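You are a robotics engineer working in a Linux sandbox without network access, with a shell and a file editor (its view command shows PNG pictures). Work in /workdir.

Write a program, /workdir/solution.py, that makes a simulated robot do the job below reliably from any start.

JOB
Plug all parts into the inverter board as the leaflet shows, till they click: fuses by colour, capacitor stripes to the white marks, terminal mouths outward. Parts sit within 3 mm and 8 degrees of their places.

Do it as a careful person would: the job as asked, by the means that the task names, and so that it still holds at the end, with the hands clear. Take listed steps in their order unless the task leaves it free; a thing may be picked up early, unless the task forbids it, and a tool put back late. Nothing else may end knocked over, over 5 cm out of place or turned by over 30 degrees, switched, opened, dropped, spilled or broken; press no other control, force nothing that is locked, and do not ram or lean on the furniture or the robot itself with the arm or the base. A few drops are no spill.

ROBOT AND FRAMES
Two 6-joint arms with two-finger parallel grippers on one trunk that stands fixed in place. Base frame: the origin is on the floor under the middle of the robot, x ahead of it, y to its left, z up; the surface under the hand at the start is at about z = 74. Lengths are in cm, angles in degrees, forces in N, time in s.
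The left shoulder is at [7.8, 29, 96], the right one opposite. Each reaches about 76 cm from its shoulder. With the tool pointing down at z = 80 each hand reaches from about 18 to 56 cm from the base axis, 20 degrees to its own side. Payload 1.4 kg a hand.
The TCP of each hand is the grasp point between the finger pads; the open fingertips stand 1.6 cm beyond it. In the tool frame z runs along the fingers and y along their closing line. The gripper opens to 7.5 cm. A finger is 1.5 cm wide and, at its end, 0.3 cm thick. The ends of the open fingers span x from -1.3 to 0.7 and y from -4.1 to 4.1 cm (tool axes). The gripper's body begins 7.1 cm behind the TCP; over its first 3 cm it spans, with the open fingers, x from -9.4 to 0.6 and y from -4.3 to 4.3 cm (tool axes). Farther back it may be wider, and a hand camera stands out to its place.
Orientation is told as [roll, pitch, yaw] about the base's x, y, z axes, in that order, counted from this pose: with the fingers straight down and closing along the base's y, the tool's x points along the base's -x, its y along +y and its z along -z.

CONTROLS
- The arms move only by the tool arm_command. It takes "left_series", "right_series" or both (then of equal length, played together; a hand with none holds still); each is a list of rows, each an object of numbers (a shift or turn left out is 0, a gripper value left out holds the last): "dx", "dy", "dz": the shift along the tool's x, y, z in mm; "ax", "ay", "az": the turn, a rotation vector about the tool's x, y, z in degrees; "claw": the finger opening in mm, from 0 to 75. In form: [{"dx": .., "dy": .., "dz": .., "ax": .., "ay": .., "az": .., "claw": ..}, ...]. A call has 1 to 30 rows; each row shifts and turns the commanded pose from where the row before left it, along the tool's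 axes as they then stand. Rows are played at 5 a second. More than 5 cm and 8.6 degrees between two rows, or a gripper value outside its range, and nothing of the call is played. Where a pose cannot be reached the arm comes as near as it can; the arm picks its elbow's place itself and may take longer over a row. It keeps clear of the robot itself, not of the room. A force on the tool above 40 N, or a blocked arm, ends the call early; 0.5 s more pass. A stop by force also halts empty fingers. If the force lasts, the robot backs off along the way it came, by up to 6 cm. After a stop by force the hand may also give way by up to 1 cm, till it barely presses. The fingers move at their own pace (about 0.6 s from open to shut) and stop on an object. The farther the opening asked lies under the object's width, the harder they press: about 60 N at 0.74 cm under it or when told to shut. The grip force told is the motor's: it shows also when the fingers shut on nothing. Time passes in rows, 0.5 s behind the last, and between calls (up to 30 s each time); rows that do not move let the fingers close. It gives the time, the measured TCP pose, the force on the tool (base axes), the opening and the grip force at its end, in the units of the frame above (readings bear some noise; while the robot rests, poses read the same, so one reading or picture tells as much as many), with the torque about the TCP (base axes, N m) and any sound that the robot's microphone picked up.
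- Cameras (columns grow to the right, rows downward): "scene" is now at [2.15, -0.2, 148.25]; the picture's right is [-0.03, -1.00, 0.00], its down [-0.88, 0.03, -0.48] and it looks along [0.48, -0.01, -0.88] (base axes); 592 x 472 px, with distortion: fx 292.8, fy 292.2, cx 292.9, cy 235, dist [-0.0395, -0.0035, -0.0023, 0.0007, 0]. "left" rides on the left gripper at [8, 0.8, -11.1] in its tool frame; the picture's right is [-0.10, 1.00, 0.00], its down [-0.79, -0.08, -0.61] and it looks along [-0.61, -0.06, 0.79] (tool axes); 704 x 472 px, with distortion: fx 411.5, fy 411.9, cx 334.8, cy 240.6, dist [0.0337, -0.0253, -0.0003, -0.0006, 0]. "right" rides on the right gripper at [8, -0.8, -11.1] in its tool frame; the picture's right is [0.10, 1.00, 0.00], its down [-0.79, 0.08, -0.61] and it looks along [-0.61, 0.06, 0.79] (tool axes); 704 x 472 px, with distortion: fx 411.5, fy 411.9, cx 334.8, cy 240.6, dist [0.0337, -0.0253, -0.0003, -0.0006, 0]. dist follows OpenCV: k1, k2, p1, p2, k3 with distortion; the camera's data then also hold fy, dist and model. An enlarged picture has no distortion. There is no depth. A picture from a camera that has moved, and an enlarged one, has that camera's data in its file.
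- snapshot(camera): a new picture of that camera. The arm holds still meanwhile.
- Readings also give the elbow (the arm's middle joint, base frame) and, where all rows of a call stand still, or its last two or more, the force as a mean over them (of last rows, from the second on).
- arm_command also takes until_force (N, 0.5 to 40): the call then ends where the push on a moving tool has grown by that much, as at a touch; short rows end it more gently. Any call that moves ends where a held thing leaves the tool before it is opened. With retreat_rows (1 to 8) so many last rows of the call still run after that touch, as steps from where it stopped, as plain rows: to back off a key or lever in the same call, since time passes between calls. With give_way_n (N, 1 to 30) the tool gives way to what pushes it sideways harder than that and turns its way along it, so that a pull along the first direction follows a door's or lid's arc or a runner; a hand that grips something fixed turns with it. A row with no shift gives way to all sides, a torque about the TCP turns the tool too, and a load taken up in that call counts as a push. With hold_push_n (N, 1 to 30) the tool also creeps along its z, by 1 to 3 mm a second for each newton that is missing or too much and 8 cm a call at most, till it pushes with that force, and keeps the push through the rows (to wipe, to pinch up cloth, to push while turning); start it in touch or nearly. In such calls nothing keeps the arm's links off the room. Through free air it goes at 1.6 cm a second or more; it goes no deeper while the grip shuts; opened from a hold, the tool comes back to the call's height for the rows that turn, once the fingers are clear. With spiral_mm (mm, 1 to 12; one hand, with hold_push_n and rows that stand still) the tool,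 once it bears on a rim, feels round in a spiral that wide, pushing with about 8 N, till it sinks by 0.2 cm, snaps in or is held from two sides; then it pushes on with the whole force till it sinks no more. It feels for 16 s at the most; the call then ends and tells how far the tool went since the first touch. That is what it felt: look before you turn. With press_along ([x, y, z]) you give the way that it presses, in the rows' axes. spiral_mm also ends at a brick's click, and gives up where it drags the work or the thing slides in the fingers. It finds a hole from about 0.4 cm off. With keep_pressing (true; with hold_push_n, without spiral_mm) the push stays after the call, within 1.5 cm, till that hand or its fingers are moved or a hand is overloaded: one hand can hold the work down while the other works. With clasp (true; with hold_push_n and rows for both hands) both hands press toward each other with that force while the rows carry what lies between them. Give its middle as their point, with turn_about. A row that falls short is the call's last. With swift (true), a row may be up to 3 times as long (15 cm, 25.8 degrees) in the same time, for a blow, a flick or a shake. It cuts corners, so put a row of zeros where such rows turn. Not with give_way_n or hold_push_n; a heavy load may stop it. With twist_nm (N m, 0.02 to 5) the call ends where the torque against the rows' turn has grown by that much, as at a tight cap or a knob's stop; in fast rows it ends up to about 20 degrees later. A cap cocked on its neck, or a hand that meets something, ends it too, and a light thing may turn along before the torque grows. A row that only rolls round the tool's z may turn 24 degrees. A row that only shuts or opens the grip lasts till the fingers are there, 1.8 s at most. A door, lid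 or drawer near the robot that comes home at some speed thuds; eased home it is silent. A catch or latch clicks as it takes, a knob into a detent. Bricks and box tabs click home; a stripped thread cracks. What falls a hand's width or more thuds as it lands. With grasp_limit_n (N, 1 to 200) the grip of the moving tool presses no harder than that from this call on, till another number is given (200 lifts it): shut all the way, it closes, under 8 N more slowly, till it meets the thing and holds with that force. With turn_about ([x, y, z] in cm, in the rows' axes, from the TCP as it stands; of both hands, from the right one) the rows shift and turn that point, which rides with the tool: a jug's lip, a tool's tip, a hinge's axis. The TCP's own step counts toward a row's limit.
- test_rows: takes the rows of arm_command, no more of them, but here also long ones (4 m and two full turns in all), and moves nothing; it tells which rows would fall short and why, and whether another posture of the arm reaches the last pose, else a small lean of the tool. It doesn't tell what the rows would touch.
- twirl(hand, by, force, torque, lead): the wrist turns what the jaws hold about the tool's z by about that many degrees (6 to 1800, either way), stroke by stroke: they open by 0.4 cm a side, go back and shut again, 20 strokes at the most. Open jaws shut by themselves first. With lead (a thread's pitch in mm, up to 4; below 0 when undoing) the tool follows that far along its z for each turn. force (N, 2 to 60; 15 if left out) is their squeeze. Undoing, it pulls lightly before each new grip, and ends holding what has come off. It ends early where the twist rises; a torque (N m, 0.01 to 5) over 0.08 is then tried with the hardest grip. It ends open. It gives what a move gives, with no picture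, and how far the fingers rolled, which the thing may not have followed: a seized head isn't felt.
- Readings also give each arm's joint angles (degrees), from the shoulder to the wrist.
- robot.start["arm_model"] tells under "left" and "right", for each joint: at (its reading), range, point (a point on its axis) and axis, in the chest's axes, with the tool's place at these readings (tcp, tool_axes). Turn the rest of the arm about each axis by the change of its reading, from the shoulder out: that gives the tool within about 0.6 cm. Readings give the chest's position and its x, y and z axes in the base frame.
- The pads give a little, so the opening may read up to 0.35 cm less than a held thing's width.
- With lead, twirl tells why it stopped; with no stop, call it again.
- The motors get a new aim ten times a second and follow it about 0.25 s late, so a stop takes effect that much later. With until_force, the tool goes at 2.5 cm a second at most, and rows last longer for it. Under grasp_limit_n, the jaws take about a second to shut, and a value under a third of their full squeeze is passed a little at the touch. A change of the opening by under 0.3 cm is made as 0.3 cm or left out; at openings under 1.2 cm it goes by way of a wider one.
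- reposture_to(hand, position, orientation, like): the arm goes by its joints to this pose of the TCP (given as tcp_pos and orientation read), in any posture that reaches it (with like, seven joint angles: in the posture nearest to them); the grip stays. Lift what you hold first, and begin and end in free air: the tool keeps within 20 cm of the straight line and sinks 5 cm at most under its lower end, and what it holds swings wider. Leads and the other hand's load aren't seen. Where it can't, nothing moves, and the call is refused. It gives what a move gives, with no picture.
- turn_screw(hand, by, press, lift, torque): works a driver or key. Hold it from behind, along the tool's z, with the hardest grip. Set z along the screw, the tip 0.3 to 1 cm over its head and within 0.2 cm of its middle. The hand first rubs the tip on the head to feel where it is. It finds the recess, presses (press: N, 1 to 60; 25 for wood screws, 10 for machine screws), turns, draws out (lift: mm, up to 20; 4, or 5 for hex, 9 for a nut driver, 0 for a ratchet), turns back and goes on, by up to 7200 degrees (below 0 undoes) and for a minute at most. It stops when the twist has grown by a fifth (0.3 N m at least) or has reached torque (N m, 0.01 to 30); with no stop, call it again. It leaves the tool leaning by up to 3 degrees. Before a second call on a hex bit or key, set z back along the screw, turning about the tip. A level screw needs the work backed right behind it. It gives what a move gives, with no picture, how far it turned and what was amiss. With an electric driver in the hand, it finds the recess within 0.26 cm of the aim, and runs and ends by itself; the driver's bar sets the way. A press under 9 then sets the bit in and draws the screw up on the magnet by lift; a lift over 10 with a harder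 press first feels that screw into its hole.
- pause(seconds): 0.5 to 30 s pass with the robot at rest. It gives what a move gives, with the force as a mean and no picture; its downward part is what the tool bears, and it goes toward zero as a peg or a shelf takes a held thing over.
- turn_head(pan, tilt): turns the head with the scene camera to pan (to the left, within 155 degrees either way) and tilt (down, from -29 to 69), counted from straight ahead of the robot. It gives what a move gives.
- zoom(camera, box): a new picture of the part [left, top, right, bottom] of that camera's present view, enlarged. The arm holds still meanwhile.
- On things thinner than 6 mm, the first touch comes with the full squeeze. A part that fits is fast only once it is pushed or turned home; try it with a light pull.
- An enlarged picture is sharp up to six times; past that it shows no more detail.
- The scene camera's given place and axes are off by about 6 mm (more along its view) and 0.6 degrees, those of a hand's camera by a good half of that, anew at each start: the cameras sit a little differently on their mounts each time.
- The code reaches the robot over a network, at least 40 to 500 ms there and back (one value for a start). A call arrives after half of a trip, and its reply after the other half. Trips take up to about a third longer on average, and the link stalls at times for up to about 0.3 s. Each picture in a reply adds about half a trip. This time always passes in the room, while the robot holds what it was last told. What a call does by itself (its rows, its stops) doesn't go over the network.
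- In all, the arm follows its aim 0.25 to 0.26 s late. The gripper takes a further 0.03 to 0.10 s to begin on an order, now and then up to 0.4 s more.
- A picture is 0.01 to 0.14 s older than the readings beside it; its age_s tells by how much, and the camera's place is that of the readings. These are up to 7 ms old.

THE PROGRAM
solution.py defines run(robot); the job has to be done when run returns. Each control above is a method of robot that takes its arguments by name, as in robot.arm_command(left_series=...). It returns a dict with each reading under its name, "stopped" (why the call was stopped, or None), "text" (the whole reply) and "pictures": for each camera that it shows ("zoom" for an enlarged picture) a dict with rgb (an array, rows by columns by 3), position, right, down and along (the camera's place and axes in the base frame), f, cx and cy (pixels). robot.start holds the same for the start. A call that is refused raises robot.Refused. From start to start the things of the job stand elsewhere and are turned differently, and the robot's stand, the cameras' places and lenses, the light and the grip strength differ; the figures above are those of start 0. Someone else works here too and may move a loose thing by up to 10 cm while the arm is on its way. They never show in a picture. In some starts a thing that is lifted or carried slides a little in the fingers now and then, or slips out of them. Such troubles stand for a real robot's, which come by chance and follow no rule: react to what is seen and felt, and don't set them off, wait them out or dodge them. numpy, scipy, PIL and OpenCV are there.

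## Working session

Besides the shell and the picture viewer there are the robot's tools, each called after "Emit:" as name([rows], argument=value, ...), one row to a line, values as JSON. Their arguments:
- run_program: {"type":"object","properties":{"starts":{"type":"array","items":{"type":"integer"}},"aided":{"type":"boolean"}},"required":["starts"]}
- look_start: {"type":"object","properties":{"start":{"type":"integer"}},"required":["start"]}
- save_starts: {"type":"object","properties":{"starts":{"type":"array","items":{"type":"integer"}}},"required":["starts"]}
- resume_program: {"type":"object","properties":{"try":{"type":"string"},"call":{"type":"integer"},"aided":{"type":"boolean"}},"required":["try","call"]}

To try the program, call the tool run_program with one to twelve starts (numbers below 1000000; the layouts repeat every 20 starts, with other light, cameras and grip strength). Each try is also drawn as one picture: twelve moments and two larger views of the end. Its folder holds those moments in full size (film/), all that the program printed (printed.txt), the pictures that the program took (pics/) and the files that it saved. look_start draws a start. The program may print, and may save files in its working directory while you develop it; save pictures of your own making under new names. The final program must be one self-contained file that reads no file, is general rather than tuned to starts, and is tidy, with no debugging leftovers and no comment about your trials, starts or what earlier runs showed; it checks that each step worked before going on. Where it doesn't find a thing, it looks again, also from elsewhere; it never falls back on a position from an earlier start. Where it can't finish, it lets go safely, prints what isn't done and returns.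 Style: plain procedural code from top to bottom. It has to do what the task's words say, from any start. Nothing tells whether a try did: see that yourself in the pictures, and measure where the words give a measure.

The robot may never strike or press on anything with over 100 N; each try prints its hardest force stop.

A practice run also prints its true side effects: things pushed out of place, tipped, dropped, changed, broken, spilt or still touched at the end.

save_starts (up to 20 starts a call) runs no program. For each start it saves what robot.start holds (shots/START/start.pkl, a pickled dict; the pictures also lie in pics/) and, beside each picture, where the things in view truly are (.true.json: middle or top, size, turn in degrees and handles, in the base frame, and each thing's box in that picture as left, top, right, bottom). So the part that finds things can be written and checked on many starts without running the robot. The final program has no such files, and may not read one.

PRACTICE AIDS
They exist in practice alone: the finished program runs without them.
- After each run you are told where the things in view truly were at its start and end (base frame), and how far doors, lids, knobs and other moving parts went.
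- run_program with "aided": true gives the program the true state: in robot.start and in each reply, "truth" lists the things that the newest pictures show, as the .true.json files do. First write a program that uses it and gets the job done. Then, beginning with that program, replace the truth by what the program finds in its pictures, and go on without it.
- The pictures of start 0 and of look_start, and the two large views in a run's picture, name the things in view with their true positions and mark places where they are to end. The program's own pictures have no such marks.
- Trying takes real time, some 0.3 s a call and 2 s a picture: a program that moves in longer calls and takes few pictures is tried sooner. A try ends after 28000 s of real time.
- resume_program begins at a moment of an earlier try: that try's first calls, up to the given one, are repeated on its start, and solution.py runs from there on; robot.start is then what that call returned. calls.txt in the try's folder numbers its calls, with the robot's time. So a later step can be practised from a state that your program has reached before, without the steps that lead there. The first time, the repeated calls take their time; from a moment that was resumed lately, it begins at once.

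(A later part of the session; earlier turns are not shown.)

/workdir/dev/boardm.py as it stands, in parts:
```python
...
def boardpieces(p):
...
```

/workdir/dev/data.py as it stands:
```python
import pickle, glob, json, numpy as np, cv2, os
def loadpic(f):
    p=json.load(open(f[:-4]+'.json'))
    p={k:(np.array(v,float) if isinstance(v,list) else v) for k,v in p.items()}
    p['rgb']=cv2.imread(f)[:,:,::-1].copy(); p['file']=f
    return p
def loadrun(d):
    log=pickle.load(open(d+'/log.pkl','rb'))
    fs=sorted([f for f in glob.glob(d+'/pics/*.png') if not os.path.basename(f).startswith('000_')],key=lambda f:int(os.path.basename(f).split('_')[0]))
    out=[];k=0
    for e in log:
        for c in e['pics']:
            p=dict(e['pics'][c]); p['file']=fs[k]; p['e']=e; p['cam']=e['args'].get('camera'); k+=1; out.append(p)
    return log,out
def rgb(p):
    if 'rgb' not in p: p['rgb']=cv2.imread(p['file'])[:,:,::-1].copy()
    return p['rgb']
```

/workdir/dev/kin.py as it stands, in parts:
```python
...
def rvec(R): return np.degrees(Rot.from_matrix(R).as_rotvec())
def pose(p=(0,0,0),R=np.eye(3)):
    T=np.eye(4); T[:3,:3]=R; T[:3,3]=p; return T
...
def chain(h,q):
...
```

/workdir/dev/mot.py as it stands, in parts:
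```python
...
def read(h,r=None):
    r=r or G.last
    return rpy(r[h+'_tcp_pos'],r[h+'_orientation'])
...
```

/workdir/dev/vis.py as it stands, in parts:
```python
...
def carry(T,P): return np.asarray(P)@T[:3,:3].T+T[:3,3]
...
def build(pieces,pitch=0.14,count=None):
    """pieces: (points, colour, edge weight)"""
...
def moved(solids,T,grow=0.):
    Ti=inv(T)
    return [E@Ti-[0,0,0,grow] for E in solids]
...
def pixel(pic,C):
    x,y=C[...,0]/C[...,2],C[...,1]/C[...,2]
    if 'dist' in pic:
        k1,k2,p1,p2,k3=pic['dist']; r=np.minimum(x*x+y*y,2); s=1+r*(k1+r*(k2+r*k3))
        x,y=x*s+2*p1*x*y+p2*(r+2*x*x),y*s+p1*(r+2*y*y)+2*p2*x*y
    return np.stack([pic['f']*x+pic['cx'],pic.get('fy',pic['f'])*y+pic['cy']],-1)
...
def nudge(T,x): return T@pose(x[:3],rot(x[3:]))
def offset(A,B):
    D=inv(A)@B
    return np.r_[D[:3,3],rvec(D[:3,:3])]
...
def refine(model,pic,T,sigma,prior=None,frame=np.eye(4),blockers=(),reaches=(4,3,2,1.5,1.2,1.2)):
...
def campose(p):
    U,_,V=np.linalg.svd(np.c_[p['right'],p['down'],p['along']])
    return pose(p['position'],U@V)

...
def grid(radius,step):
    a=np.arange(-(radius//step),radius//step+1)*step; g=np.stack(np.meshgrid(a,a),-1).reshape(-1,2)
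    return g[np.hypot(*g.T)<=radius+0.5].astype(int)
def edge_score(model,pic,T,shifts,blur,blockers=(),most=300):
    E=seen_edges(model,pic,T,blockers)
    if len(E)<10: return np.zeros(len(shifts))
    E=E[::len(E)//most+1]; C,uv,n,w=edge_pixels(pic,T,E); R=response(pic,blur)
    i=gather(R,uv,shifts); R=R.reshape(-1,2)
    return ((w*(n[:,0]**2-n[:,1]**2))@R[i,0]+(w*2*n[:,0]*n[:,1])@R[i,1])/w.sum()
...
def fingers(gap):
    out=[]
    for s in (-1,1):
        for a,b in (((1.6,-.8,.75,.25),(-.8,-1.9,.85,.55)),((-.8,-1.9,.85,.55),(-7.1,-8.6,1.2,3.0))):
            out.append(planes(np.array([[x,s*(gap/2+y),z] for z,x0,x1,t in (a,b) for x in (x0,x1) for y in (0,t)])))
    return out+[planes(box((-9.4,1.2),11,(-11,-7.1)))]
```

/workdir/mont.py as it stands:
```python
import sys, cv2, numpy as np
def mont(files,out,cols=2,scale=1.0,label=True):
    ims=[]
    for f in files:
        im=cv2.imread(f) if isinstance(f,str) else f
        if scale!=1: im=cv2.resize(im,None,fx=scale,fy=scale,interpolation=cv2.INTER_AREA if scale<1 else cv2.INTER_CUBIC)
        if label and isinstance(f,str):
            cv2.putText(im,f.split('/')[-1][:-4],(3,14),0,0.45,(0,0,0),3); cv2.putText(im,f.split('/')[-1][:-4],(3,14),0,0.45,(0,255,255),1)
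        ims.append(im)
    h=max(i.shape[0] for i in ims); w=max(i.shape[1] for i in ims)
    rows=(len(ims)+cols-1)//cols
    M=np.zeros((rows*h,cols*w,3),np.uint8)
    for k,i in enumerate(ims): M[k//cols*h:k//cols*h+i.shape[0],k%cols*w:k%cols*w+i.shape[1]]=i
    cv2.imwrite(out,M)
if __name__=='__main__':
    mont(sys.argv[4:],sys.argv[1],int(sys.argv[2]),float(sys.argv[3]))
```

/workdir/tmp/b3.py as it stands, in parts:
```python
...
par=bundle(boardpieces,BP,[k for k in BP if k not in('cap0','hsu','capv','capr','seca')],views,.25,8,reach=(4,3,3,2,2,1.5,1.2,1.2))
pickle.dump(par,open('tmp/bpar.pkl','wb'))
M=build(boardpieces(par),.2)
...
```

Emit:
run_program(starts=[0,20,1,2], aided=true)

```text
start 0: the program ran to its end; ended at 200 s after 144 calls; force stops 0; side effects: none; picture: runs/007_start0/film.png
truly, at the start (base frame, cm): smoothing capacitor middle [55.0, 34.1, 75.2], turned -141.0 degrees; smoothing capacitor middle [33.4, 14.5, 77.0], turned -91.0 degrees; smoothing capacitor middle [40.6, 14.3, 77.0], turned -91.0 degrees; heat sink middle [60.8, -27.9, 75.2], turned 28.0 degrees; drive transformer middle [71.3, -32.7, 75.5], turned -133.0 degrees; ring choke middle [56.0, 12.3, 74.8], turned -39.0 degrees; changeover relay middle [58.8, -15.0, 75.0], turned -89.0 degrees; changeover relay middle [34.6, -32.2, 76.6], turned -94.0 degrees; blade fuse middle [26.3, 27.7, 74.4], turned 128.0 degrees; blade fuse middle [49.1, 32.9, 74.4], turned -65.0 degrees; blade fuse middle [26.2, 14.6, 75.9], turned -91.0 degrees; driver module middle [54.3, -7.4, 74.6], turned -89.0 degrees; terminal plug middle [41.8, -32.6, 75.9], turned -94.0 degrees; terminal plug middle [24.6, -10.0, 74.8], turned -144.0 degrees; parts holder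 middle [37.1, 17.8, 74.7], turned -91.0 degrees; parts holder middle [38.4, -29.0, 74.7], turned -94.0 degrees
truly, at the end (base frame, cm): smoothing capacitor middle [55.0, 34.1, 75.2], turned -141.0 degrees; smoothing capacitor middle [33.4, 14.5, 77.0], turned -91.0 degrees; smoothing capacitor middle [40.6, 14.3, 77.0], turned -91.0 degrees; heat sink middle [60.8, -27.9, 75.2], turned 28.0 degrees; drive transformer middle [71.3, -32.7, 75.5], turned -133.0 degrees; ring choke middle [56.0, 12.3, 74.8], turned -39.0 degrees; changeover relay middle [58.8, -15.0, 75.0], turned -89.0 degrees; changeover relay middle [34.6, -32.2, 76.6], turned -94.0 degrees; blade fuse middle [26.3, 27.7, 74.4], turned 128.0 degrees; blade fuse middle [26.2, 14.6, 75.9], turned -91.0 degrees; driver module middle [54.3, -7.4, 74.6], turned -89.0 degrees; terminal plug middle [41.8, -32.6, 75.9], turned -94.0 degrees; terminal plug middle [24.6, -10.0, 74.8], turned -144.0 degrees; parts holder middle [37.1, 17.8, 74.7], turned -91.0 degrees; parts holder middle [38.4, -29.0, 74.7], turned -94.0 degrees; inverter leaflet middle [73.4, -1.6, 87.3], turned -87.0 degrees

start 20: the program ran to its end; ended at 190 s after 154 calls; force stops 0; side effects: none; picture: runs/007_start20/film.png
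truly, at the start (base frame, cm): smoothing capacitor middle [55.0, 34.1, 75.2], turned -141.0 degrees; smoothing capacitor middle [33.4, 14.5, 77.0], turned -91.0 degrees; smoothing capacitor middle [40.6, 14.3, 77.0], turned -91.0 degrees; heat sink middle [60.8, -27.9, 75.2], turned 28.0 degrees; drive transformer middle [71.3, -32.7, 75.5], turned -133.0 degrees; ring choke middle [56.0, 12.3, 74.8], turned -39.0 degrees; changeover relay middle [58.8, -15.0, 75.0], turned -89.0 degrees; changeover relay middle [34.6, -32.2, 76.6], turned -94.0 degrees; blade fuse middle [26.3, 27.7, 74.4], turned 128.0 degrees; blade fuse middle [49.1, 32.9, 74.4], turned -65.0 degrees; blade fuse middle [26.2, 14.6, 75.9], turned -91.0 degrees; driver module middle [54.3, -7.4, 74.6], turned -89.0 degrees; terminal plug middle [41.8, -32.6, 75.9], turned -94.0 degrees; terminal plug middle [24.6, -10.0, 74.8], turned -144.0 degrees; parts holder middle [37.1, 17.8, 74.7], turned -91.0 degrees; parts holder middle [38.4, -29.0, 74.7], turned -94.0 degrees
truly, at the end (base frame, cm): smoothing capacitor middle [55.0, 34.1, 75.2], turned -141.0 degrees; smoothing capacitor middle [33.4, 14.5, 77.0], turned -91.0 degrees; smoothing capacitor middle [40.6, 14.3, 77.0], turned -91.0 degrees; heat sink middle [60.8, -27.9, 75.2], turned 28.0 degrees; drive transformer middle [71.3, -32.7, 75.5], turned -133.0 degrees; ring choke middle [56.0, 12.3, 74.8], turned -39.0 degrees; changeover relay middle [58.8, -15.0, 75.0], turned -89.0 degrees; changeover relay middle [34.6, -32.2, 76.6], turned -94.0 degrees; blade fuse middle [26.3, 27.7, 74.4], turned 128.0 degrees; blade fuse middle [49.1, 32.9, 74.4], turned -65.0 degrees; blade fuse middle [26.2, 14.6, 75.9], turned -91.0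 degrees; driver module middle [54.3, -7.4, 74.6], turned -89.0 degrees; terminal plug middle [41.8, -32.6, 75.9], turned -94.0 degrees; terminal plug middle [24.6, -10.0, 74.8], turned -144.0 degrees; parts holder middle [37.1, 17.8, 74.7], turned -91.0 degrees; parts holder middle [38.4, -29.0, 74.7], turned -94.0 degrees

start 1: the program ran to its end; ended at 213 s after 148 calls; force stops 0; side effects: none; picture: runs/007_start1/film.png
truly, at the start (base frame, cm): smoothing capacitor middle [65.2, 32.8, 75.2], turned 64.0 degrees; smoothing capacitor middle [34.7, 24.3, 77.0], turned -92.0 degrees; smoothing capacitor middle [41.9, 24.1, 77.0], turned -92.0 degrees; heat sink middle [56.2, -5.1, 75.2], turned 2.0 degrees; drive transformer middle [61.8, -21.5, 75.5], turned 130.0 degrees; ring choke middle [57.1, 10.2, 74.8], turned 21.0 degrees; changeover relay middle [25.5, -4.2, 75.0], turned 6.0 degrees; changeover relay middle [28.8, 7.7, 75.0], turned 64.0 degrees; blade fuse middle [34.8, 37.4, 74.4], turned 166.0 degrees; blade fuse middle [48.5, 44.7, 74.4], turned -22.0 degrees; blade fuse middle [27.5, 24.5, 75.9], turned -92.0 degrees; driver module middle [27.4, 16.4, 74.6], turned 36.0 degrees; terminal plug middle [44.4, -20.9, 75.9], turned -90.0 degrees; terminal plug middle [30.0, -20.8, 75.9], turned -90.0 degrees; parts holder middle [38.4, 27.6, 74.7], turned -92.0 degrees; parts holder middle [40.9, -17.5, 74.7], turned -90.0 degrees
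truly, at the end (base frame, cm): smoothing capacitor middle [65.2, 32.8, 75.2], turned 64.0 degrees; smoothing capacitor middle [34.7, 24.3, 77.0], turned -92.0 degrees; smoothing capacitor middle [41.9, 24.1, 77.0], turned -92.0 degrees; heat sink middle [56.2, -5.1, 75.2], turned 2.0 degrees; drive transformer middle [61.8, -21.5, 75.5], turned 130.0 degrees; ring choke middle [57.1, 10.2, 74.8], turned 21.0 degrees; changeover relay middle [25.5, -4.2, 75.0], turned 6.0 degrees; changeover relay middle [28.8, 7.7, 75.0], turned 64.0 degrees; blade fuse middle [34.8, 37.4, 74.4], turned 166.0 degrees; blade fuse middle [48.5, 44.7, 74.4], turned -22.0 degrees; blade fuse middle [27.5, 24.5, 75.9], turned -92.0 degrees; driver module middle [27.4, 16.4, 74.6], turned 36.0 degrees; terminal plug middle [44.4, -20.9, 75.9], turned -90.0 degrees; terminal plug middle [30.0, -20.8, 75.9], turned -90.0 degrees; parts holder middle [40.9, -17.5, 74.7], turned -90.0 degrees; parts holder middle [38.4, 27.6, 74.7], turned -92.0 degrees

start 2: the program ran to its end; ended at 217 s after 165 calls; force stops 0; side effects: none; picture: runs/007_start2/film.png
truly, at the start (base frame, cm): smoothing capacitor middle [60.5, 14.2, 75.2], turned -82.0 degrees; smoothing capacitor middle [36.9, 11.8, 77.0], turned -90.0 degrees; smoothing capacitor middle [44.1, 11.8, 77.0], turned -90.0 degrees; heat sink middle [58.8, -30.4, 75.2], turned 80.0 degrees; drive transformer middle [29.4, -10.0, 75.5], turned -174.0 degrees; ring choke middle [33.3, 24.6, 74.8], turned 78.0 degrees; changeover relay middle [56.5, 4.8, 75.0], turned 75.0 degrees; changeover relay middle [54.0, -19.6, 75.0], turned -93.0 degrees; blade fuse middle [29.7, 18.6, 75.9], turned -90.0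 degrees; blade fuse middle [53.9, 26.8, 74.4], turned 126.0 degrees; blade fuse middle [25.7, 4.7, 74.4], turned 62.0 degrees; driver module middle [55.7, -6.0, 74.6], turned 87.0 degrees; terminal plug middle [43.2, -37.8, 75.9], turned -93.0 degrees; terminal plug middle [28.8, -36.9, 75.9], turned -93.0 degrees; parts holder middle [40.5, 15.2, 74.7], turned -90.0 degrees; parts holder middle [39.8, -34.1, 74.7], turned -93.0 degrees
truly, at the end (base frame, cm): smoothing capacitor middle [60.5, 14.2, 75.2], turned -82.0 degrees; smoothing capacitor middle [36.9, 11.8, 77.0], turned -90.0 degrees; smoothing capacitor middle [44.1, 11.8, 77.0], turned -90.0 degrees; heat sink middle [58.8, -30.4, 75.2], turned 80.0 degrees; drive transformer middle [29.4, -10.0, 75.5], turned -174.0 degrees; ring choke middle [33.3, 24.6, 74.8], turned 78.0 degrees; changeover relay middle [56.5, 4.8, 75.0], turned 75.0 degrees; changeover relay middle [54.0, -19.6, 75.0], turned -93.0 degrees; blade fuse middle [29.7, 18.6, 75.9], turned -90.0 degrees; blade fuse middle [53.9, 26.8, 74.4], turned 126.0 degrees; blade fuse middle [25.7, 4.7, 74.4], turned 62.0 degrees; driver module middle [55.7, -6.0, 74.6], turned 87.0 degrees; terminal plug middle [43.2, -37.8, 75.9], turned -93.0 degrees; terminal plug middle [28.8, -36.9, 75.9], turned -93.0 degrees; parts holder middle [40.5, 15.2, 74.7], turned -90.0 degrees; tray middle [34.5, 34.0, 75.1], turned -90.0 degrees
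```

```bash
cd /workdir; cat runs/007_start0/out.txt; cat runs/007_start0/printed.txt | head; f=$(ls runs/007_start0/pics/*.png | tail -12); echo $f; python3 mont.py tmp/m.png 3 0.9 $(ls runs/007_start0/pics/*.png | tail -12 | grep -v scene)
```

```text
8 []
8 [ 4.78 -1.88 -6.3  -1.19  0.31 -0.07] None 
5 []
5 [ 1.21 -0.38  8.97  0.89 -1.13  0.7 ] None 
3 []
3 [ 0.03 -0.21  8.95  0.68 -0.96  0.73] None 
2 []
2 [ 0.64 -0.47  9.24  0.69 -1.06  0.63] None 
1 []
1 [ 0.95 -0.14  9.43  0.79 -1.04  0.66] None 
0 []
0 [ 1.97 -1.1   8.33  0.69 -1.06  0.63] None 
-1 []
-1 [ 1.28 -1.37  8.32  0.67 -0.86  0.73] None 
runs/007_start0/pics/147_left.png runs/007_start0/pics/148_right.png runs/007_start0/pics/149_scene.png runs/007_start0/pics/150_zoom.png runs/007_start0/pics/153_left.png runs/007_start0/pics/154_right.png runs/007_start0/pics/155_scene.png runs/007_start0/pics/156_zoom.png runs/007_start0/pics/163_left.png runs/007_start0/pics/164_right.png runs/007_start0/pics/165_scene.png runs/007_start0/pics/166_zoom.png
```

View /workdir/tmp/m.png

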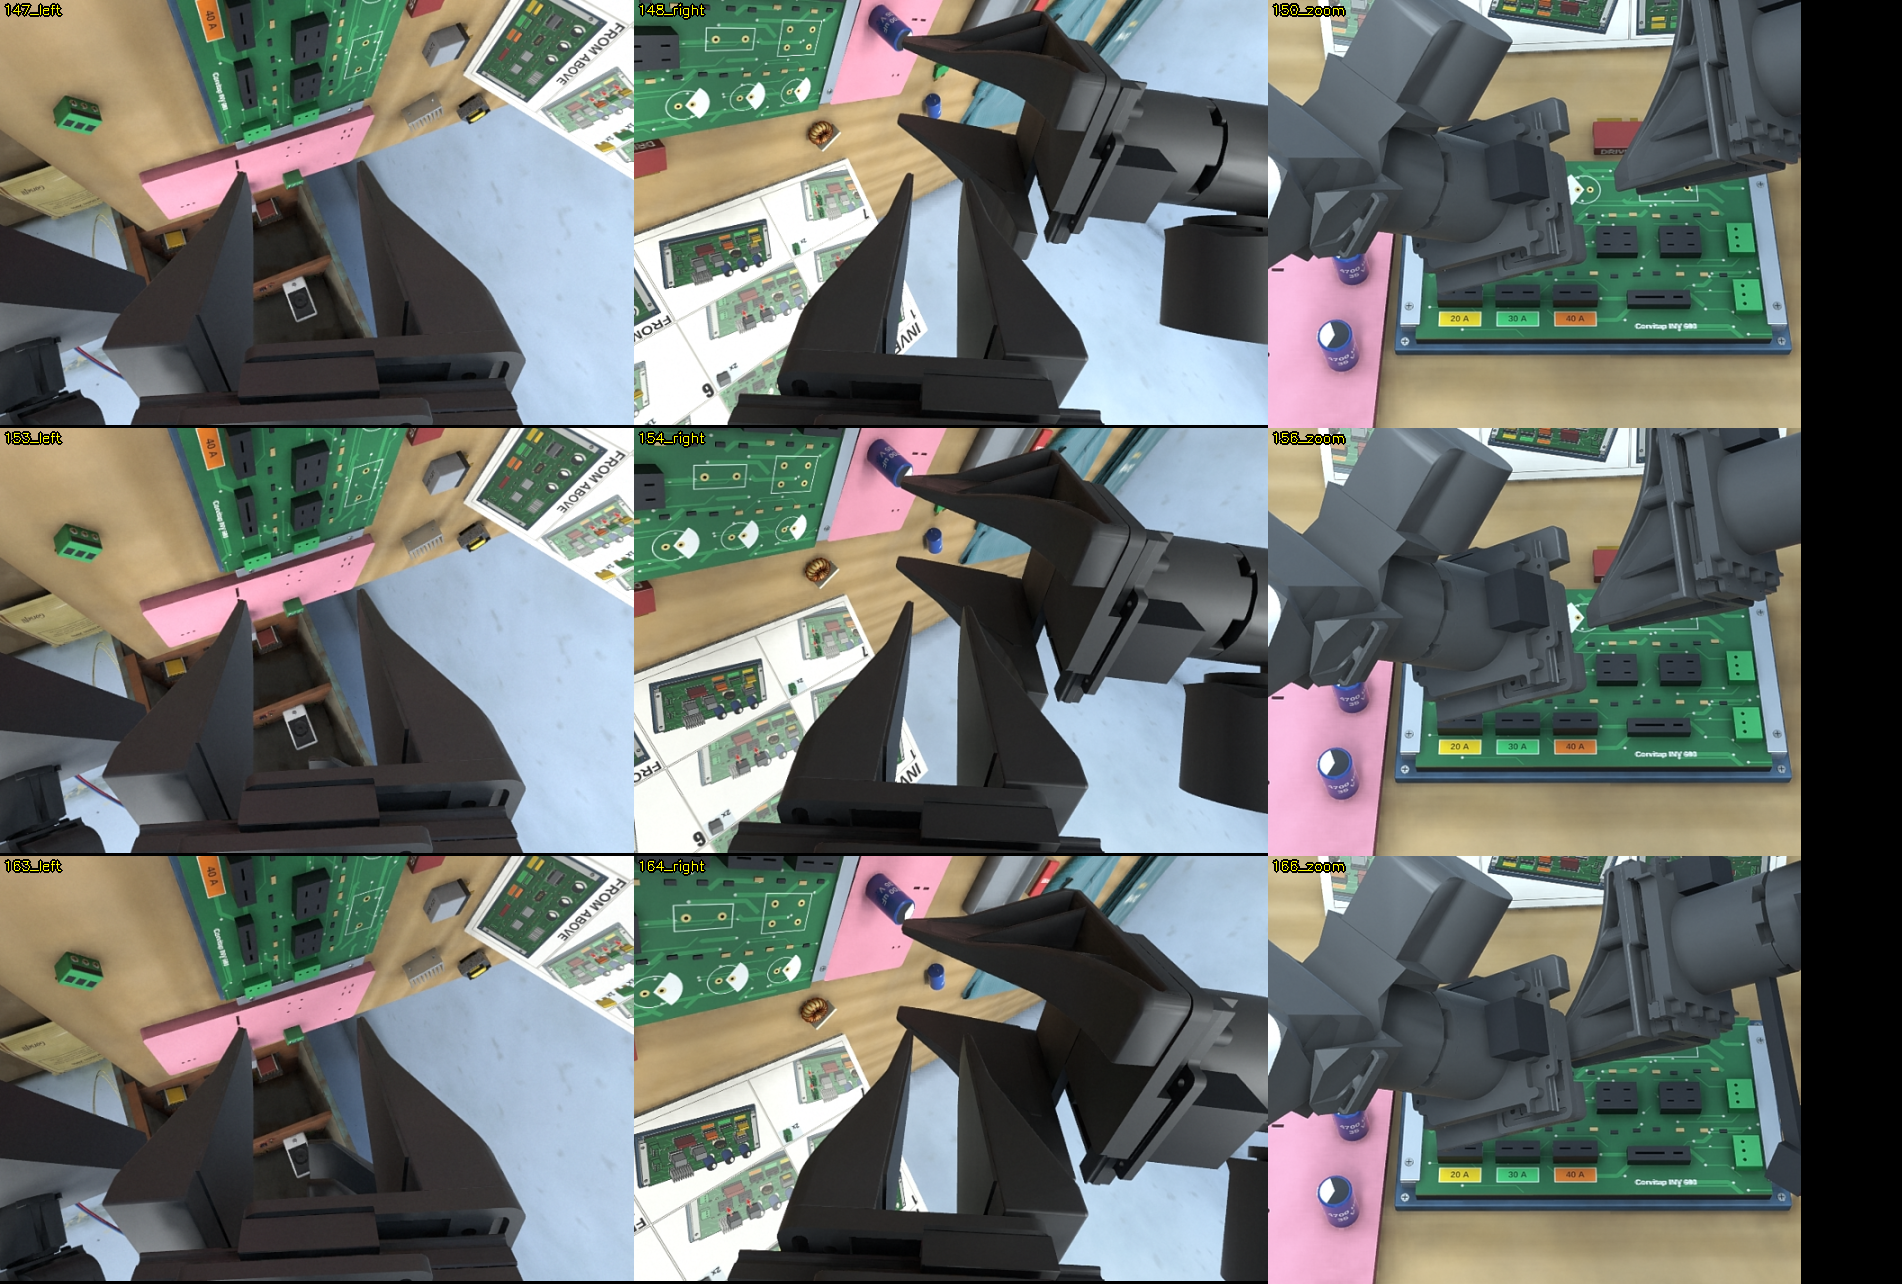

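```bash
cd /workdir; cat > tmp/c2.py <<'E'
import sys; sys.path.insert(0,'dev'); sys.path.insert(0,'.')
from data import *; from boardm import *; from mont import mont; from mot import read, joints
par=pickle.load(open('tmp/bpar.pkl','rb')); print({k:round(v,2) for k,v in par.items()})
M=build(boardpieces(par),0.25)
def findboard(p,yaws,bl,rad):
    best=[]
    for T in yaws:
        sh=grid(rad,4); sc=edge_score(M,p,T,sh,2.5,bl); k=sc.argmax(); best.append((sc[k],T,sh[k]))
    out=[]
    for sc,T,sh in sorted(best,key=lambda b:-b[0])[:2]:
        c=np.array([p['cx'],p['cy']]) if 'dist' in p else pixel(p,T[:3,3])
        a,b=ray(p,c),ray(p,c+sh); T=pose(R=rot(np.degrees(np.cross(a,b))))@T
        for r in ((8,8,6,5,4,3),(3,2,2,1.5,1.2,1.2)):
            T,info,q=refine(M,p,T,[2,2,2,4,4,4],blockers=bl,reaches=r)
        out.append((q,T,info))
    return max(out,key=lambda o:o[0])
D={}
for d in sorted(glob.glob('runs/007_*')):
    log,P=loadrun(d); p=P[1]; rgb(p); C=campose(p)
    g=p['rgb'].astype(float); m=(g[...,1]>1.4*g[...,0])&(g[...,1]>1.1*g[...,2]); v,u=np.nonzero(m); r=C[:3,:3]@ray(p,np.array([u.mean(),v.mean()]))
    c=C[:3,3]+r*(75.3-C[2,3])/r[2]
    q,T,info=findboard(p,[inv(C)@pose(c,rot([0,0,y])) for y in np.arange(-100,-79,2)],(),40)
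    B=C@T; print(d,q,B[:3,3],rvec(B[:3,:3]@rot([0,0,90]))); V=[]
    for p in P[2:-12]:
        if 'dist' not in p or p['e']['cmd'][p['cam']][2,3]==86: continue
        rgb(p); C=campose(p); h=p['cam']; tool=read(h,p['e']['state']); bl=moved(fingers(7.5),inv(C)@tool,.3)
        q,T,info=findboard(p,[pose(R=rot([0,0,a]))@inv(C)@B for a in (-6,-3,0,3,6)],bl,80)
        V.append(dict(h=h,q=ik(h,tool),cmd=ik(h,p['e']['cmd'][h]),tool=tool,mount=inv(tool)@C,T=T,info=info,quality=q,file=p['file'])); del p['rgb'],p['log']
    print(np.array([v['quality'] for v in V])); D[d]=(B,V)
pickle.dump(D,open('tmp/cal.pkl','wb'))
E
time python3 tmp/c2.py
```

```text
{'capv': 5.2, 'cap0': -10, 'cap1': np.float64(-5.19), 'cap2': np.float64(-0.39), 'cappin': np.float64(0.5), 'capr': 1.35, 'secr': np.float64(1.82), 'seca': 55, 'hsu': 6.5, 'hsv': np.float64(5.4), 'hspin': np.float64(1.6), 'hsw': np.float64(4.76), 'hst': np.float64(2.57), 'tru': np.float64(-9.49), 'trv': np.float64(-0.2), 'trpu': np.float64(1.1), 'trpv': np.float64(0.8), 'trw': np.float64(3.75), 'trt': np.float64(3.15), 'chu': np.float64(-3.59), 'chv': np.float64(-0.2), 'chpin': np.float64(1.1), 'chw': np.float64(3.55), 'cht': np.float64(1.76), 'lw': np.float64(0.13), 'pad': np.float64(0.29), 'hole': np.float64(0.11), 'labv': np.float64(-6.4), 'labw': np.float64(3.26), 'labt': np.float64(1.26), 'f0': np.float64(-10.19), 'f1': np.float64(-5.8), 'f2': np.float64(-1.4), 'fv': np.float64(-4.79), 'fw': np.float64(3.4), 'ft': np.float64(1.3), 'fh': np.float64(1.31), 'fsu': np.float64(0.8), 'fsw': np.float64(0.84), 'fst': np.float64(0.16), 'r0': np.float64(1.99), 'r1': np.float64(6.99), 'rv': np.float64(0.02), 'rw': np.float64(3.2), 'rt': np.float64(2.4), 'rh': np.float64(1.0), 'rsu': np.float64(0.8), 'rsv': np.float64(0.5), 'rsw': np.float64(0.52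), 'rst': np.float64(0.16), 'du': np.float64(4.99), 'dv': np.float64(-4.98), 'dw': np.float64(4.8), 'dt': np.float64(1.2), 'dh': np.float64(0.91), 'da0': np.float64(-1.82), 'da1': np.float64(0.42), 'db0': np.float64(1.08), 'db1': np.float64(1.81), 'dst': np.float64(0.2), 'tu': np.float64(11.79), 'tv0': np.float64(0.21), 'tv1': np.float64(-4.78), 'tw': np.float64(2.01), 'tt': np.float64(2.61), 'th': np.float64(0.91), 'tpu': np.float64(-0.3), 'tpv': np.float64(0.76), 'tr': np.float64(0.12), 'pw': np.float64(26.99), 'pt': np.float64(16.02), 'railu': np.float64(13.22), 'railw': np.float64(1.46), 'railt': np.float64(13.95), 'railh': np.float64(0.27), 'basew': np.float64(30.17), 'baset': np.float64(17.68), 'basez': np.float64(-1.14)}
runs/007_start0 0.7112691896997644 [42.88 -4.17 75.61] [ 0.79 -0.19  0.41]
[0.65 0.63 0.56 0.59 0.61 0.62 0.61 0.28 0.29 0.28 0.62 0.61 0.58 0.63 0.63 0.7  0.67 0.68 0.66 0.69 0.6  0.66 0.62 0.64 0.57 0.62 0.61 0.65 0.65 0.66 0.62 0.63 0.59 0.65 0.6
 0.63 0.61 0.34 0.52 0.55]
runs/007_start1 0.7379502718426286 [42.65  6.12 76.23] [ 0.17 -0.36  0.33]
[0.67 0.68 0.67 0.64 0.64 0.64 0.59 0.59 0.65 0.61 0.66 0.63 0.64 0.6  0.6  0.61 0.65 0.67 0.57 0.61 0.61 0.6  0.53 0.59 0.67 0.56 0.56 0.61 0.6  0.51 0.53 0.59 0.51 0.59 0.57
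 0.58 0.62 0.53 0.59 0.59 0.59 0.42]
runs/007_start2 0.7180156176707029 [43.28 -9.95 76.21] [ 0.44 -0.28 -0.29]
[0.64 0.57 0.53 0.62 0.65 0.57 0.58 0.6  0.57 0.58 0.62 0.56 0.61 0.53 0.57 0.66 0.68 0.6  0.61 0.6  0.59 0.57 0.61 0.65 0.53 0.63 0.65 0.61 0.64 0.66 0.62 0.64 0.65 0.6  0.61
 0.66 0.66 0.54 0.59 0.36 0.61 0.65 0.62 0.64 0.65 0.54 0.63 0.28 0.62 0.61 0.61]
runs/007_start20 0.7239495449471836 [42.83 -5.12 75.7 ] [-0.31 -0.28  0.29]
[0.35 0.63 0.56 0.52 0.51 0.31 0.45 0.49 0.52 0.49 0.47 0.51 0.57 0.56 0.5  0.5  0.54 0.37 0.55 0.63 0.64 0.54 0.61 0.61 0.62 0.63 0.56 0.54 0.58 0.57 0.55 0.56 0.58 0.53 0.55
 0.53 0.6  0.59 0.58 0.49 0.66 0.63 0.57 0.57 0.25]
real	1m25.991s
user	2m8.523s
sys	0m0.769s
```

```bash
cd /workdir; cat > tmp/c3.py <<'E'
import sys; sys.path.insert(0,'dev')
from data import *; from vis import *
from scipy.optimize import least_squares
D=pickle.load(open('tmp/cal.pkl','rb'))
def torque(h,q):
    T,ps,ax=chain(h,q); t=np.zeros(6)
    for j,c,m in [(1,(ps[1]+ps[2])/2,1.3),(2,(ps[2]+ps[3])/2,1.),(3,(ps[3]+ps[4])/2,.45),(4,ps[4],.4),(5,carry(T,[-3.5,0,-9]),.8)]:
        t[:j+1]+=(np.cross(c-ps[:j+1],[0,0,-9.81*m/100])*ax[:j+1]).sum(1)
    return t
def feats(v,use):
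    # columns: twist (in read camera frame) per unit parameter
    h=v['h']; T,ps,ax=chain(h,v['q']); C=T@v['mount']; Rc=C[:3,:3]
    J=np.c_[np.radians(np.cross(ax,C[:3,3]-ps))@Rc,ax@Rc].T; tq=torque(h,v['q'])
    F={'off':(J,2.),'mount':(np.eye(6),[.3]*3+[.3]*3),'comp':(J*tq,1.),'back':(J*np.tanh(tq/.05),1.),'dir':(J*np.tanh((v['cmd']-v['q'])/.2),1.),'lag':(J*(v['cmd']-v['q']),1.),'scale':(J*(v['q']-[30,30,90,40,90,0])/100,1.),
       'sin':(np.c_[J*np.sin(np.radians(v['q'])),J*np.cos(np.radians(v['q']))],1.),
       'base':(np.r_[np.c_[Rc.T,np.radians(np.cross(np.eye(3),C[:3,3]-ps[0]))@Rc@np.eye(3)*0+ (np.radians(np.cross(np.eye(3),C[:3,3]-ps[0]))@Rc).T],np.c_[np.zeros((3,3)),Rc.T]],.5)}
    return np.hstack([F[k][0] for k in use]),np.concatenate([np.broadcast_to(F[k][1],F[k][0].shape[1]) for k in use])
def fit(d,use,show=False):
    B,V=D[d]; V=[v for v in V if v['quality']>.46]; B=pose([*B[:2,3],75.8],rot([0,0,-90])); n=feats(V[0],use)[0].shape[1]
    x=np.zeros(2*n+6); F=[feats(v,use)[0] for v in V]; sg=np.r_[feats(V[0],use)[1],feats(V[0],use)[1],1,1,.2,.01,.01,.01]
    def res(x):
        Bt=nudge(B,x[-6:]); R=[]
        for v,f in zip(V,F):
            p=x[:n] if v['h']=='left' else x[n:2*n]; Ct=Bt@inv(v['T']); C=fk(v['h'],v['q'])@v['mount']
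            R.append(offset(nudge(C,f@p),Ct))
        return np.array(R)
    for it in range(3):
        r=res(x); A=np.zeros((len(V),6,len(x)))
        for i,(v,f) in enumerate(zip(V,F)): k=0 if v['h']=='left' else n; A[i,:,k:k+n]=-f
        for k in range(6): e=np.zeros(len(x)); e[k-6]=1e-3; A[:,:,k-6]=(res(x+e)-r)/1e-3
        w=np.array([10,10,10,5,5,5.])[None]/np.sqrt(1+(r**2).sum(1,keepdims=True)*(it>0)); A=(A*w[...,None]).reshape(-1,len(x)); b=(r*w).ravel()
        x-=np.linalg.solve(A.T@A+np.diag(1/sg**2),A.T@b+x/sg**2)
    r=res(x)
    if show: print(d); print(x[:n].reshape(-1,6)); print(x[n:2*n].reshape(-1,6)); print(nudge(B,x[-6:])[:3,3],x[-3:])
    return r
if __name__=='__main__':
  for use in (['off','mount'],['off','mount','comp'],['off','mount','back'],['off','mount','dir'],['off','mount','comp','back'],['off','mount','comp','back','dir'],['off','mount','comp','back','lag'],['off','mount','comp','back','scale'],['off','mount','comp','back','sin'],['off','mount','comp','back','base']):
    r=np.vstack([fit(d,use) for d in D]); print(use,r.std(0),np.median(abs(r),0)*1.48)
E
time python3 tmp/c3.py
```

```text
['off', 'mount'] [0.23 0.22 0.14 0.25 0.27 0.22] [0.18 0.19 0.12 0.26 0.24 0.21]
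['off', 'mount', 'comp'] [0.2  0.19 0.14 0.25 0.24 0.21] [0.17 0.17 0.12 0.23 0.21 0.19]
['off', 'mount', 'back'] [0.22 0.21 0.13 0.25 0.24 0.2 ] [0.18 0.18 0.11 0.24 0.22 0.2 ]
['off', 'mount', 'dir'] [0.21 0.19 0.13 0.24 0.23 0.18] [0.14 0.17 0.11 0.23 0.21 0.17]
['off', 'mount', 'comp', 'back'] [0.2  0.19 0.13 0.24 0.23 0.21] [0.17 0.17 0.12 0.22 0.21 0.2 ]
['off', 'mount', 'comp', 'back', 'dir'] [0.2  0.17 0.12 0.22 0.21 0.17] [0.14 0.14 0.11 0.18 0.16 0.15]
['off', 'mount', 'comp', 'back', 'lag'] [0.2  0.17 0.12 0.22 0.21 0.17] [0.15 0.15 0.11 0.2  0.18 0.14]
['off', 'mount', 'comp', 'back', 'scale'] [0.14 0.13 0.12 0.22 0.2  0.22] [0.12 0.13 0.11 0.19 0.17 0.18]
['off', 'mount', 'comp', 'back', 'sin'] [0.14 0.13 0.12 0.21 0.19 0.21] [0.11 0.12 0.11 0.2  0.18 0.18]
['off', 'mount', 'comp', 'back', 'base'] [0.08 0.08 0.08 0.12 0.14 0.13] [0.06 0.08 0.07 0.09 0.13 0.13]
real	0m15.591s
user	0m21.348s
sys	0m0.191s
```

```bash
cd /workdir; cat > tmp/c4.py <<'E'
exec(open('tmp/c3.py').read().split("if __name__")[0])
for use in (['off','mount','base'],['off','mount','base','comp'],['off','mount','base','back'],['off','mount','base','dir'],['off','mount','base','lag'],['off','mount','base','comp','dir'],['off','mount','base','comp','lag'],['off','mount','base','comp','dir','back'],['off','mount','base','comp','dir','scale']):
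    r=np.vstack([fit(d,use) for d in D]); print(use,r.std(0).round(3)*10,np.median(abs(r),0)*14.8)
for d in D: fit(d,['off','mount','base','comp','dir','back'],True)
E
time python3 tmp/c4.py
```

```text
['off', 'mount', 'base'] [0.82 0.8  0.92 1.44 1.87 1.71] [0.58 0.8  0.79 1.37 1.73 1.64]
['off', 'mount', 'base', 'comp'] [0.77 0.77 0.83 1.28 1.51 1.37] [0.57 0.8  0.7  1.22 1.35 1.43]
['off', 'mount', 'base', 'back'] [0.79 0.78 0.88 1.25 1.55 1.4 ] [0.51 0.82 0.73 1.08 1.44 1.3 ]
['off', 'mount', 'base', 'dir'] [0.73 0.61 0.75 1.14 1.47 1.03] [0.44 0.48 0.42 0.97 1.15 0.89]
['off', 'mount', 'base', 'lag'] [0.76 0.62 0.74 1.17 1.46 1.04] [0.51 0.51 0.54 1.1  0.97 0.94]
['off', 'mount', 'base', 'comp', 'dir'] [0.68 0.56 0.66 1.02 1.21 0.8 ] [0.39 0.44 0.36 0.9  0.85 0.67]
['off', 'mount', 'base', 'comp', 'lag'] [0.7  0.57 0.65 1.04 1.2  0.82] [0.43 0.52 0.43 0.88 0.78 0.61]
['off', 'mount', 'base', 'comp', 'dir', 'back'] [0.67 0.55 0.66 0.93 1.16 0.78] [0.38 0.42 0.35 0.7  0.7  0.61]
['off', 'mount', 'base', 'comp', 'dir', 'scale'] [0.66 0.56 0.65 1.01 1.2  0.77] [0.4  0.42 0.37 0.9  0.72 0.63]
runs/007_start0
[[ 0.27 -0.17  0.17  1.99  0.67 -0.3 ]
 [-0.05  0.24 -0.05  0.03  0.03  0.05]
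 [ 0.7   0.17 -0.39  0.11 -0.39 -0.02]
 [ 0.    0.04  0.05  0.24 -0.02 -0.01]
 [-0.19 -0.09 -0.03 -0.03 -0.06 -0.07]
 [ 0.   -0.04  0.04  0.08  0.14 -0.03]]
[[-0.3  -0.11  0.39 -1.32 -1.72  1.72]
 [-0.05 -0.17 -0.17 -0.08 -0.12 -0.02]
 [-0.51 -0.26 -0.31 -0.12 -0.99 -0.02]
 [ 0.    0.07 -0.01  0.39  0.21  0.07]
 [-0.17 -0.07 -0.04 -0.06 -0.05 -0.05]
 [ 0.   -0.03  0.1   0.03  0.11  0.12]]
[42.4  -4.44 75.91] [-0.  0.  0.]
runs/007_start1
[[ 0.14 -0.79  0.11 -2.53  0.99 -0.09]
 [-0.03 -0.13 -0.06 -0.02  0.05  0.05]
 [-1.16  0.03 -0.19 -0.04 -0.11 -0.01]
 [ 0.    0.06  0.05  0.19  0.47  0.03]
 [-0.12 -0.08 -0.04 -0.06  0.03 -0.06]
 [ 0.   -0.2   0.03  0.02 -0.05  0.02]]
[[ 0.04 -0.3  -0.01  2.86 -0.43 -1.73]
 [-0.29 -0.15 -0.16 -0.15  0.19  0.18]
 [ 1.23  0.05 -0.53 -0.33 -0.16  0.  ]
 [ 0.    0.03  0.04  0.04  0.16 -0.02]
 [-0.14 -0.07  0.01 -0.09 -0.04 -0.06]
 [ 0.   -0.08 -0.    0.13  0.17 -0.05]]
[42.53  5.56 75.94] [-0.  0. -0.]
runs/007_start2
[[-0.26  0.02  0.11 -1.41 -1.11  0.82]
 [ 0.23 -0.2   0.11 -0.16  0.28  0.13]
 [-0.75 -0.04 -0.22  0.16 -0.59  0.02]
 [ 0.    0.03  0.02  0.29  0.2   0.02]
 [-0.15 -0.05 -0.01 -0.03 -0.09 -0.06]
 [ 0.    0.    0.03  0.04  0.11  0.07]]
[[ 1.   -0.08 -0.4   3.93  3.3  -0.41]
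 [-0.22 -0.12 -0.44  0.19  0.04  0.09]
 [ 1.24 -0.02 -0.6   0.08 -0.28  0.06]
 [ 0.    0.03  0.02  0.32  0.28  0.02]
 [-0.2  -0.09  0.02 -0.03 -0.08 -0.05]
 [ 0.   -0.02 -0.1   0.06  0.08  0.06]]
[42.41 -9.73 75.91] [-0. -0. -0.]
runs/007_start20
[[ 0.34 -0.36  0.51  1.42  0.74  0.24]
 [-0.01  0.14  0.49  0.1   0.01  0.  ]
 [ 0.76  0.16 -0.36  0.2  -0.59 -0.02]
 [ 0.    0.05  0.02  0.32 -0.05 -0.01]
 [-0.15 -0.1  -0.02 -0.06 -0.05 -0.05]
 [ 0.   -0.09  0.13  0.51  0.14  0.02]]
[[-0.32 -0.09  0.46 -1.35 -1.62  1.48]
 [-0.05  0.25 -0.02 -0.23 -0.2  -0.11]
 [-0.68 -0.35 -0.32  0.02 -0.93 -0.02]
 [ 0.    0.07 -0.06  0.38 -0.    0.02]
 [-0.18 -0.07 -0.02 -0.02 -0.05 -0.07]
 [ 0.   -0.02  0.12  0.13  0.14  0.03]]
[42.19 -4.56 75.9 ] [-0. -0.  0.]
real	0m17.662s
user	0m21.041s
sys	0m0.174s
```

```bash
cd /workdir; python3 - <<'E'
import sys; sys.path.insert(0,'dev'); sys.path.insert(0,'.')
from data import *; from mont import mont
log,P=loadrun('runs/007_start0')
F=[p for p in P if p['cam']=='left' and p['e']['cmd']['left'][2,3]==86]
print([(p['file'][-12:],p['e']['state']['left_finger_gap']) for p in F])
mont([F[i]['file'] for i in (1,2,4,6)]+[f['file'] for f in P[-3:-2]],'tmp/m.png',3,.9)
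E
```

```text
[('050_left.png', 7.49), ('051_zoom.png', 7.49), ('052_zoom.png', 7.49), ('055_left.png', 3.02), ('056_zoom.png', 3.02), ('058_left.png', 0.0), ('059_zoom.png', 0.0)]
```

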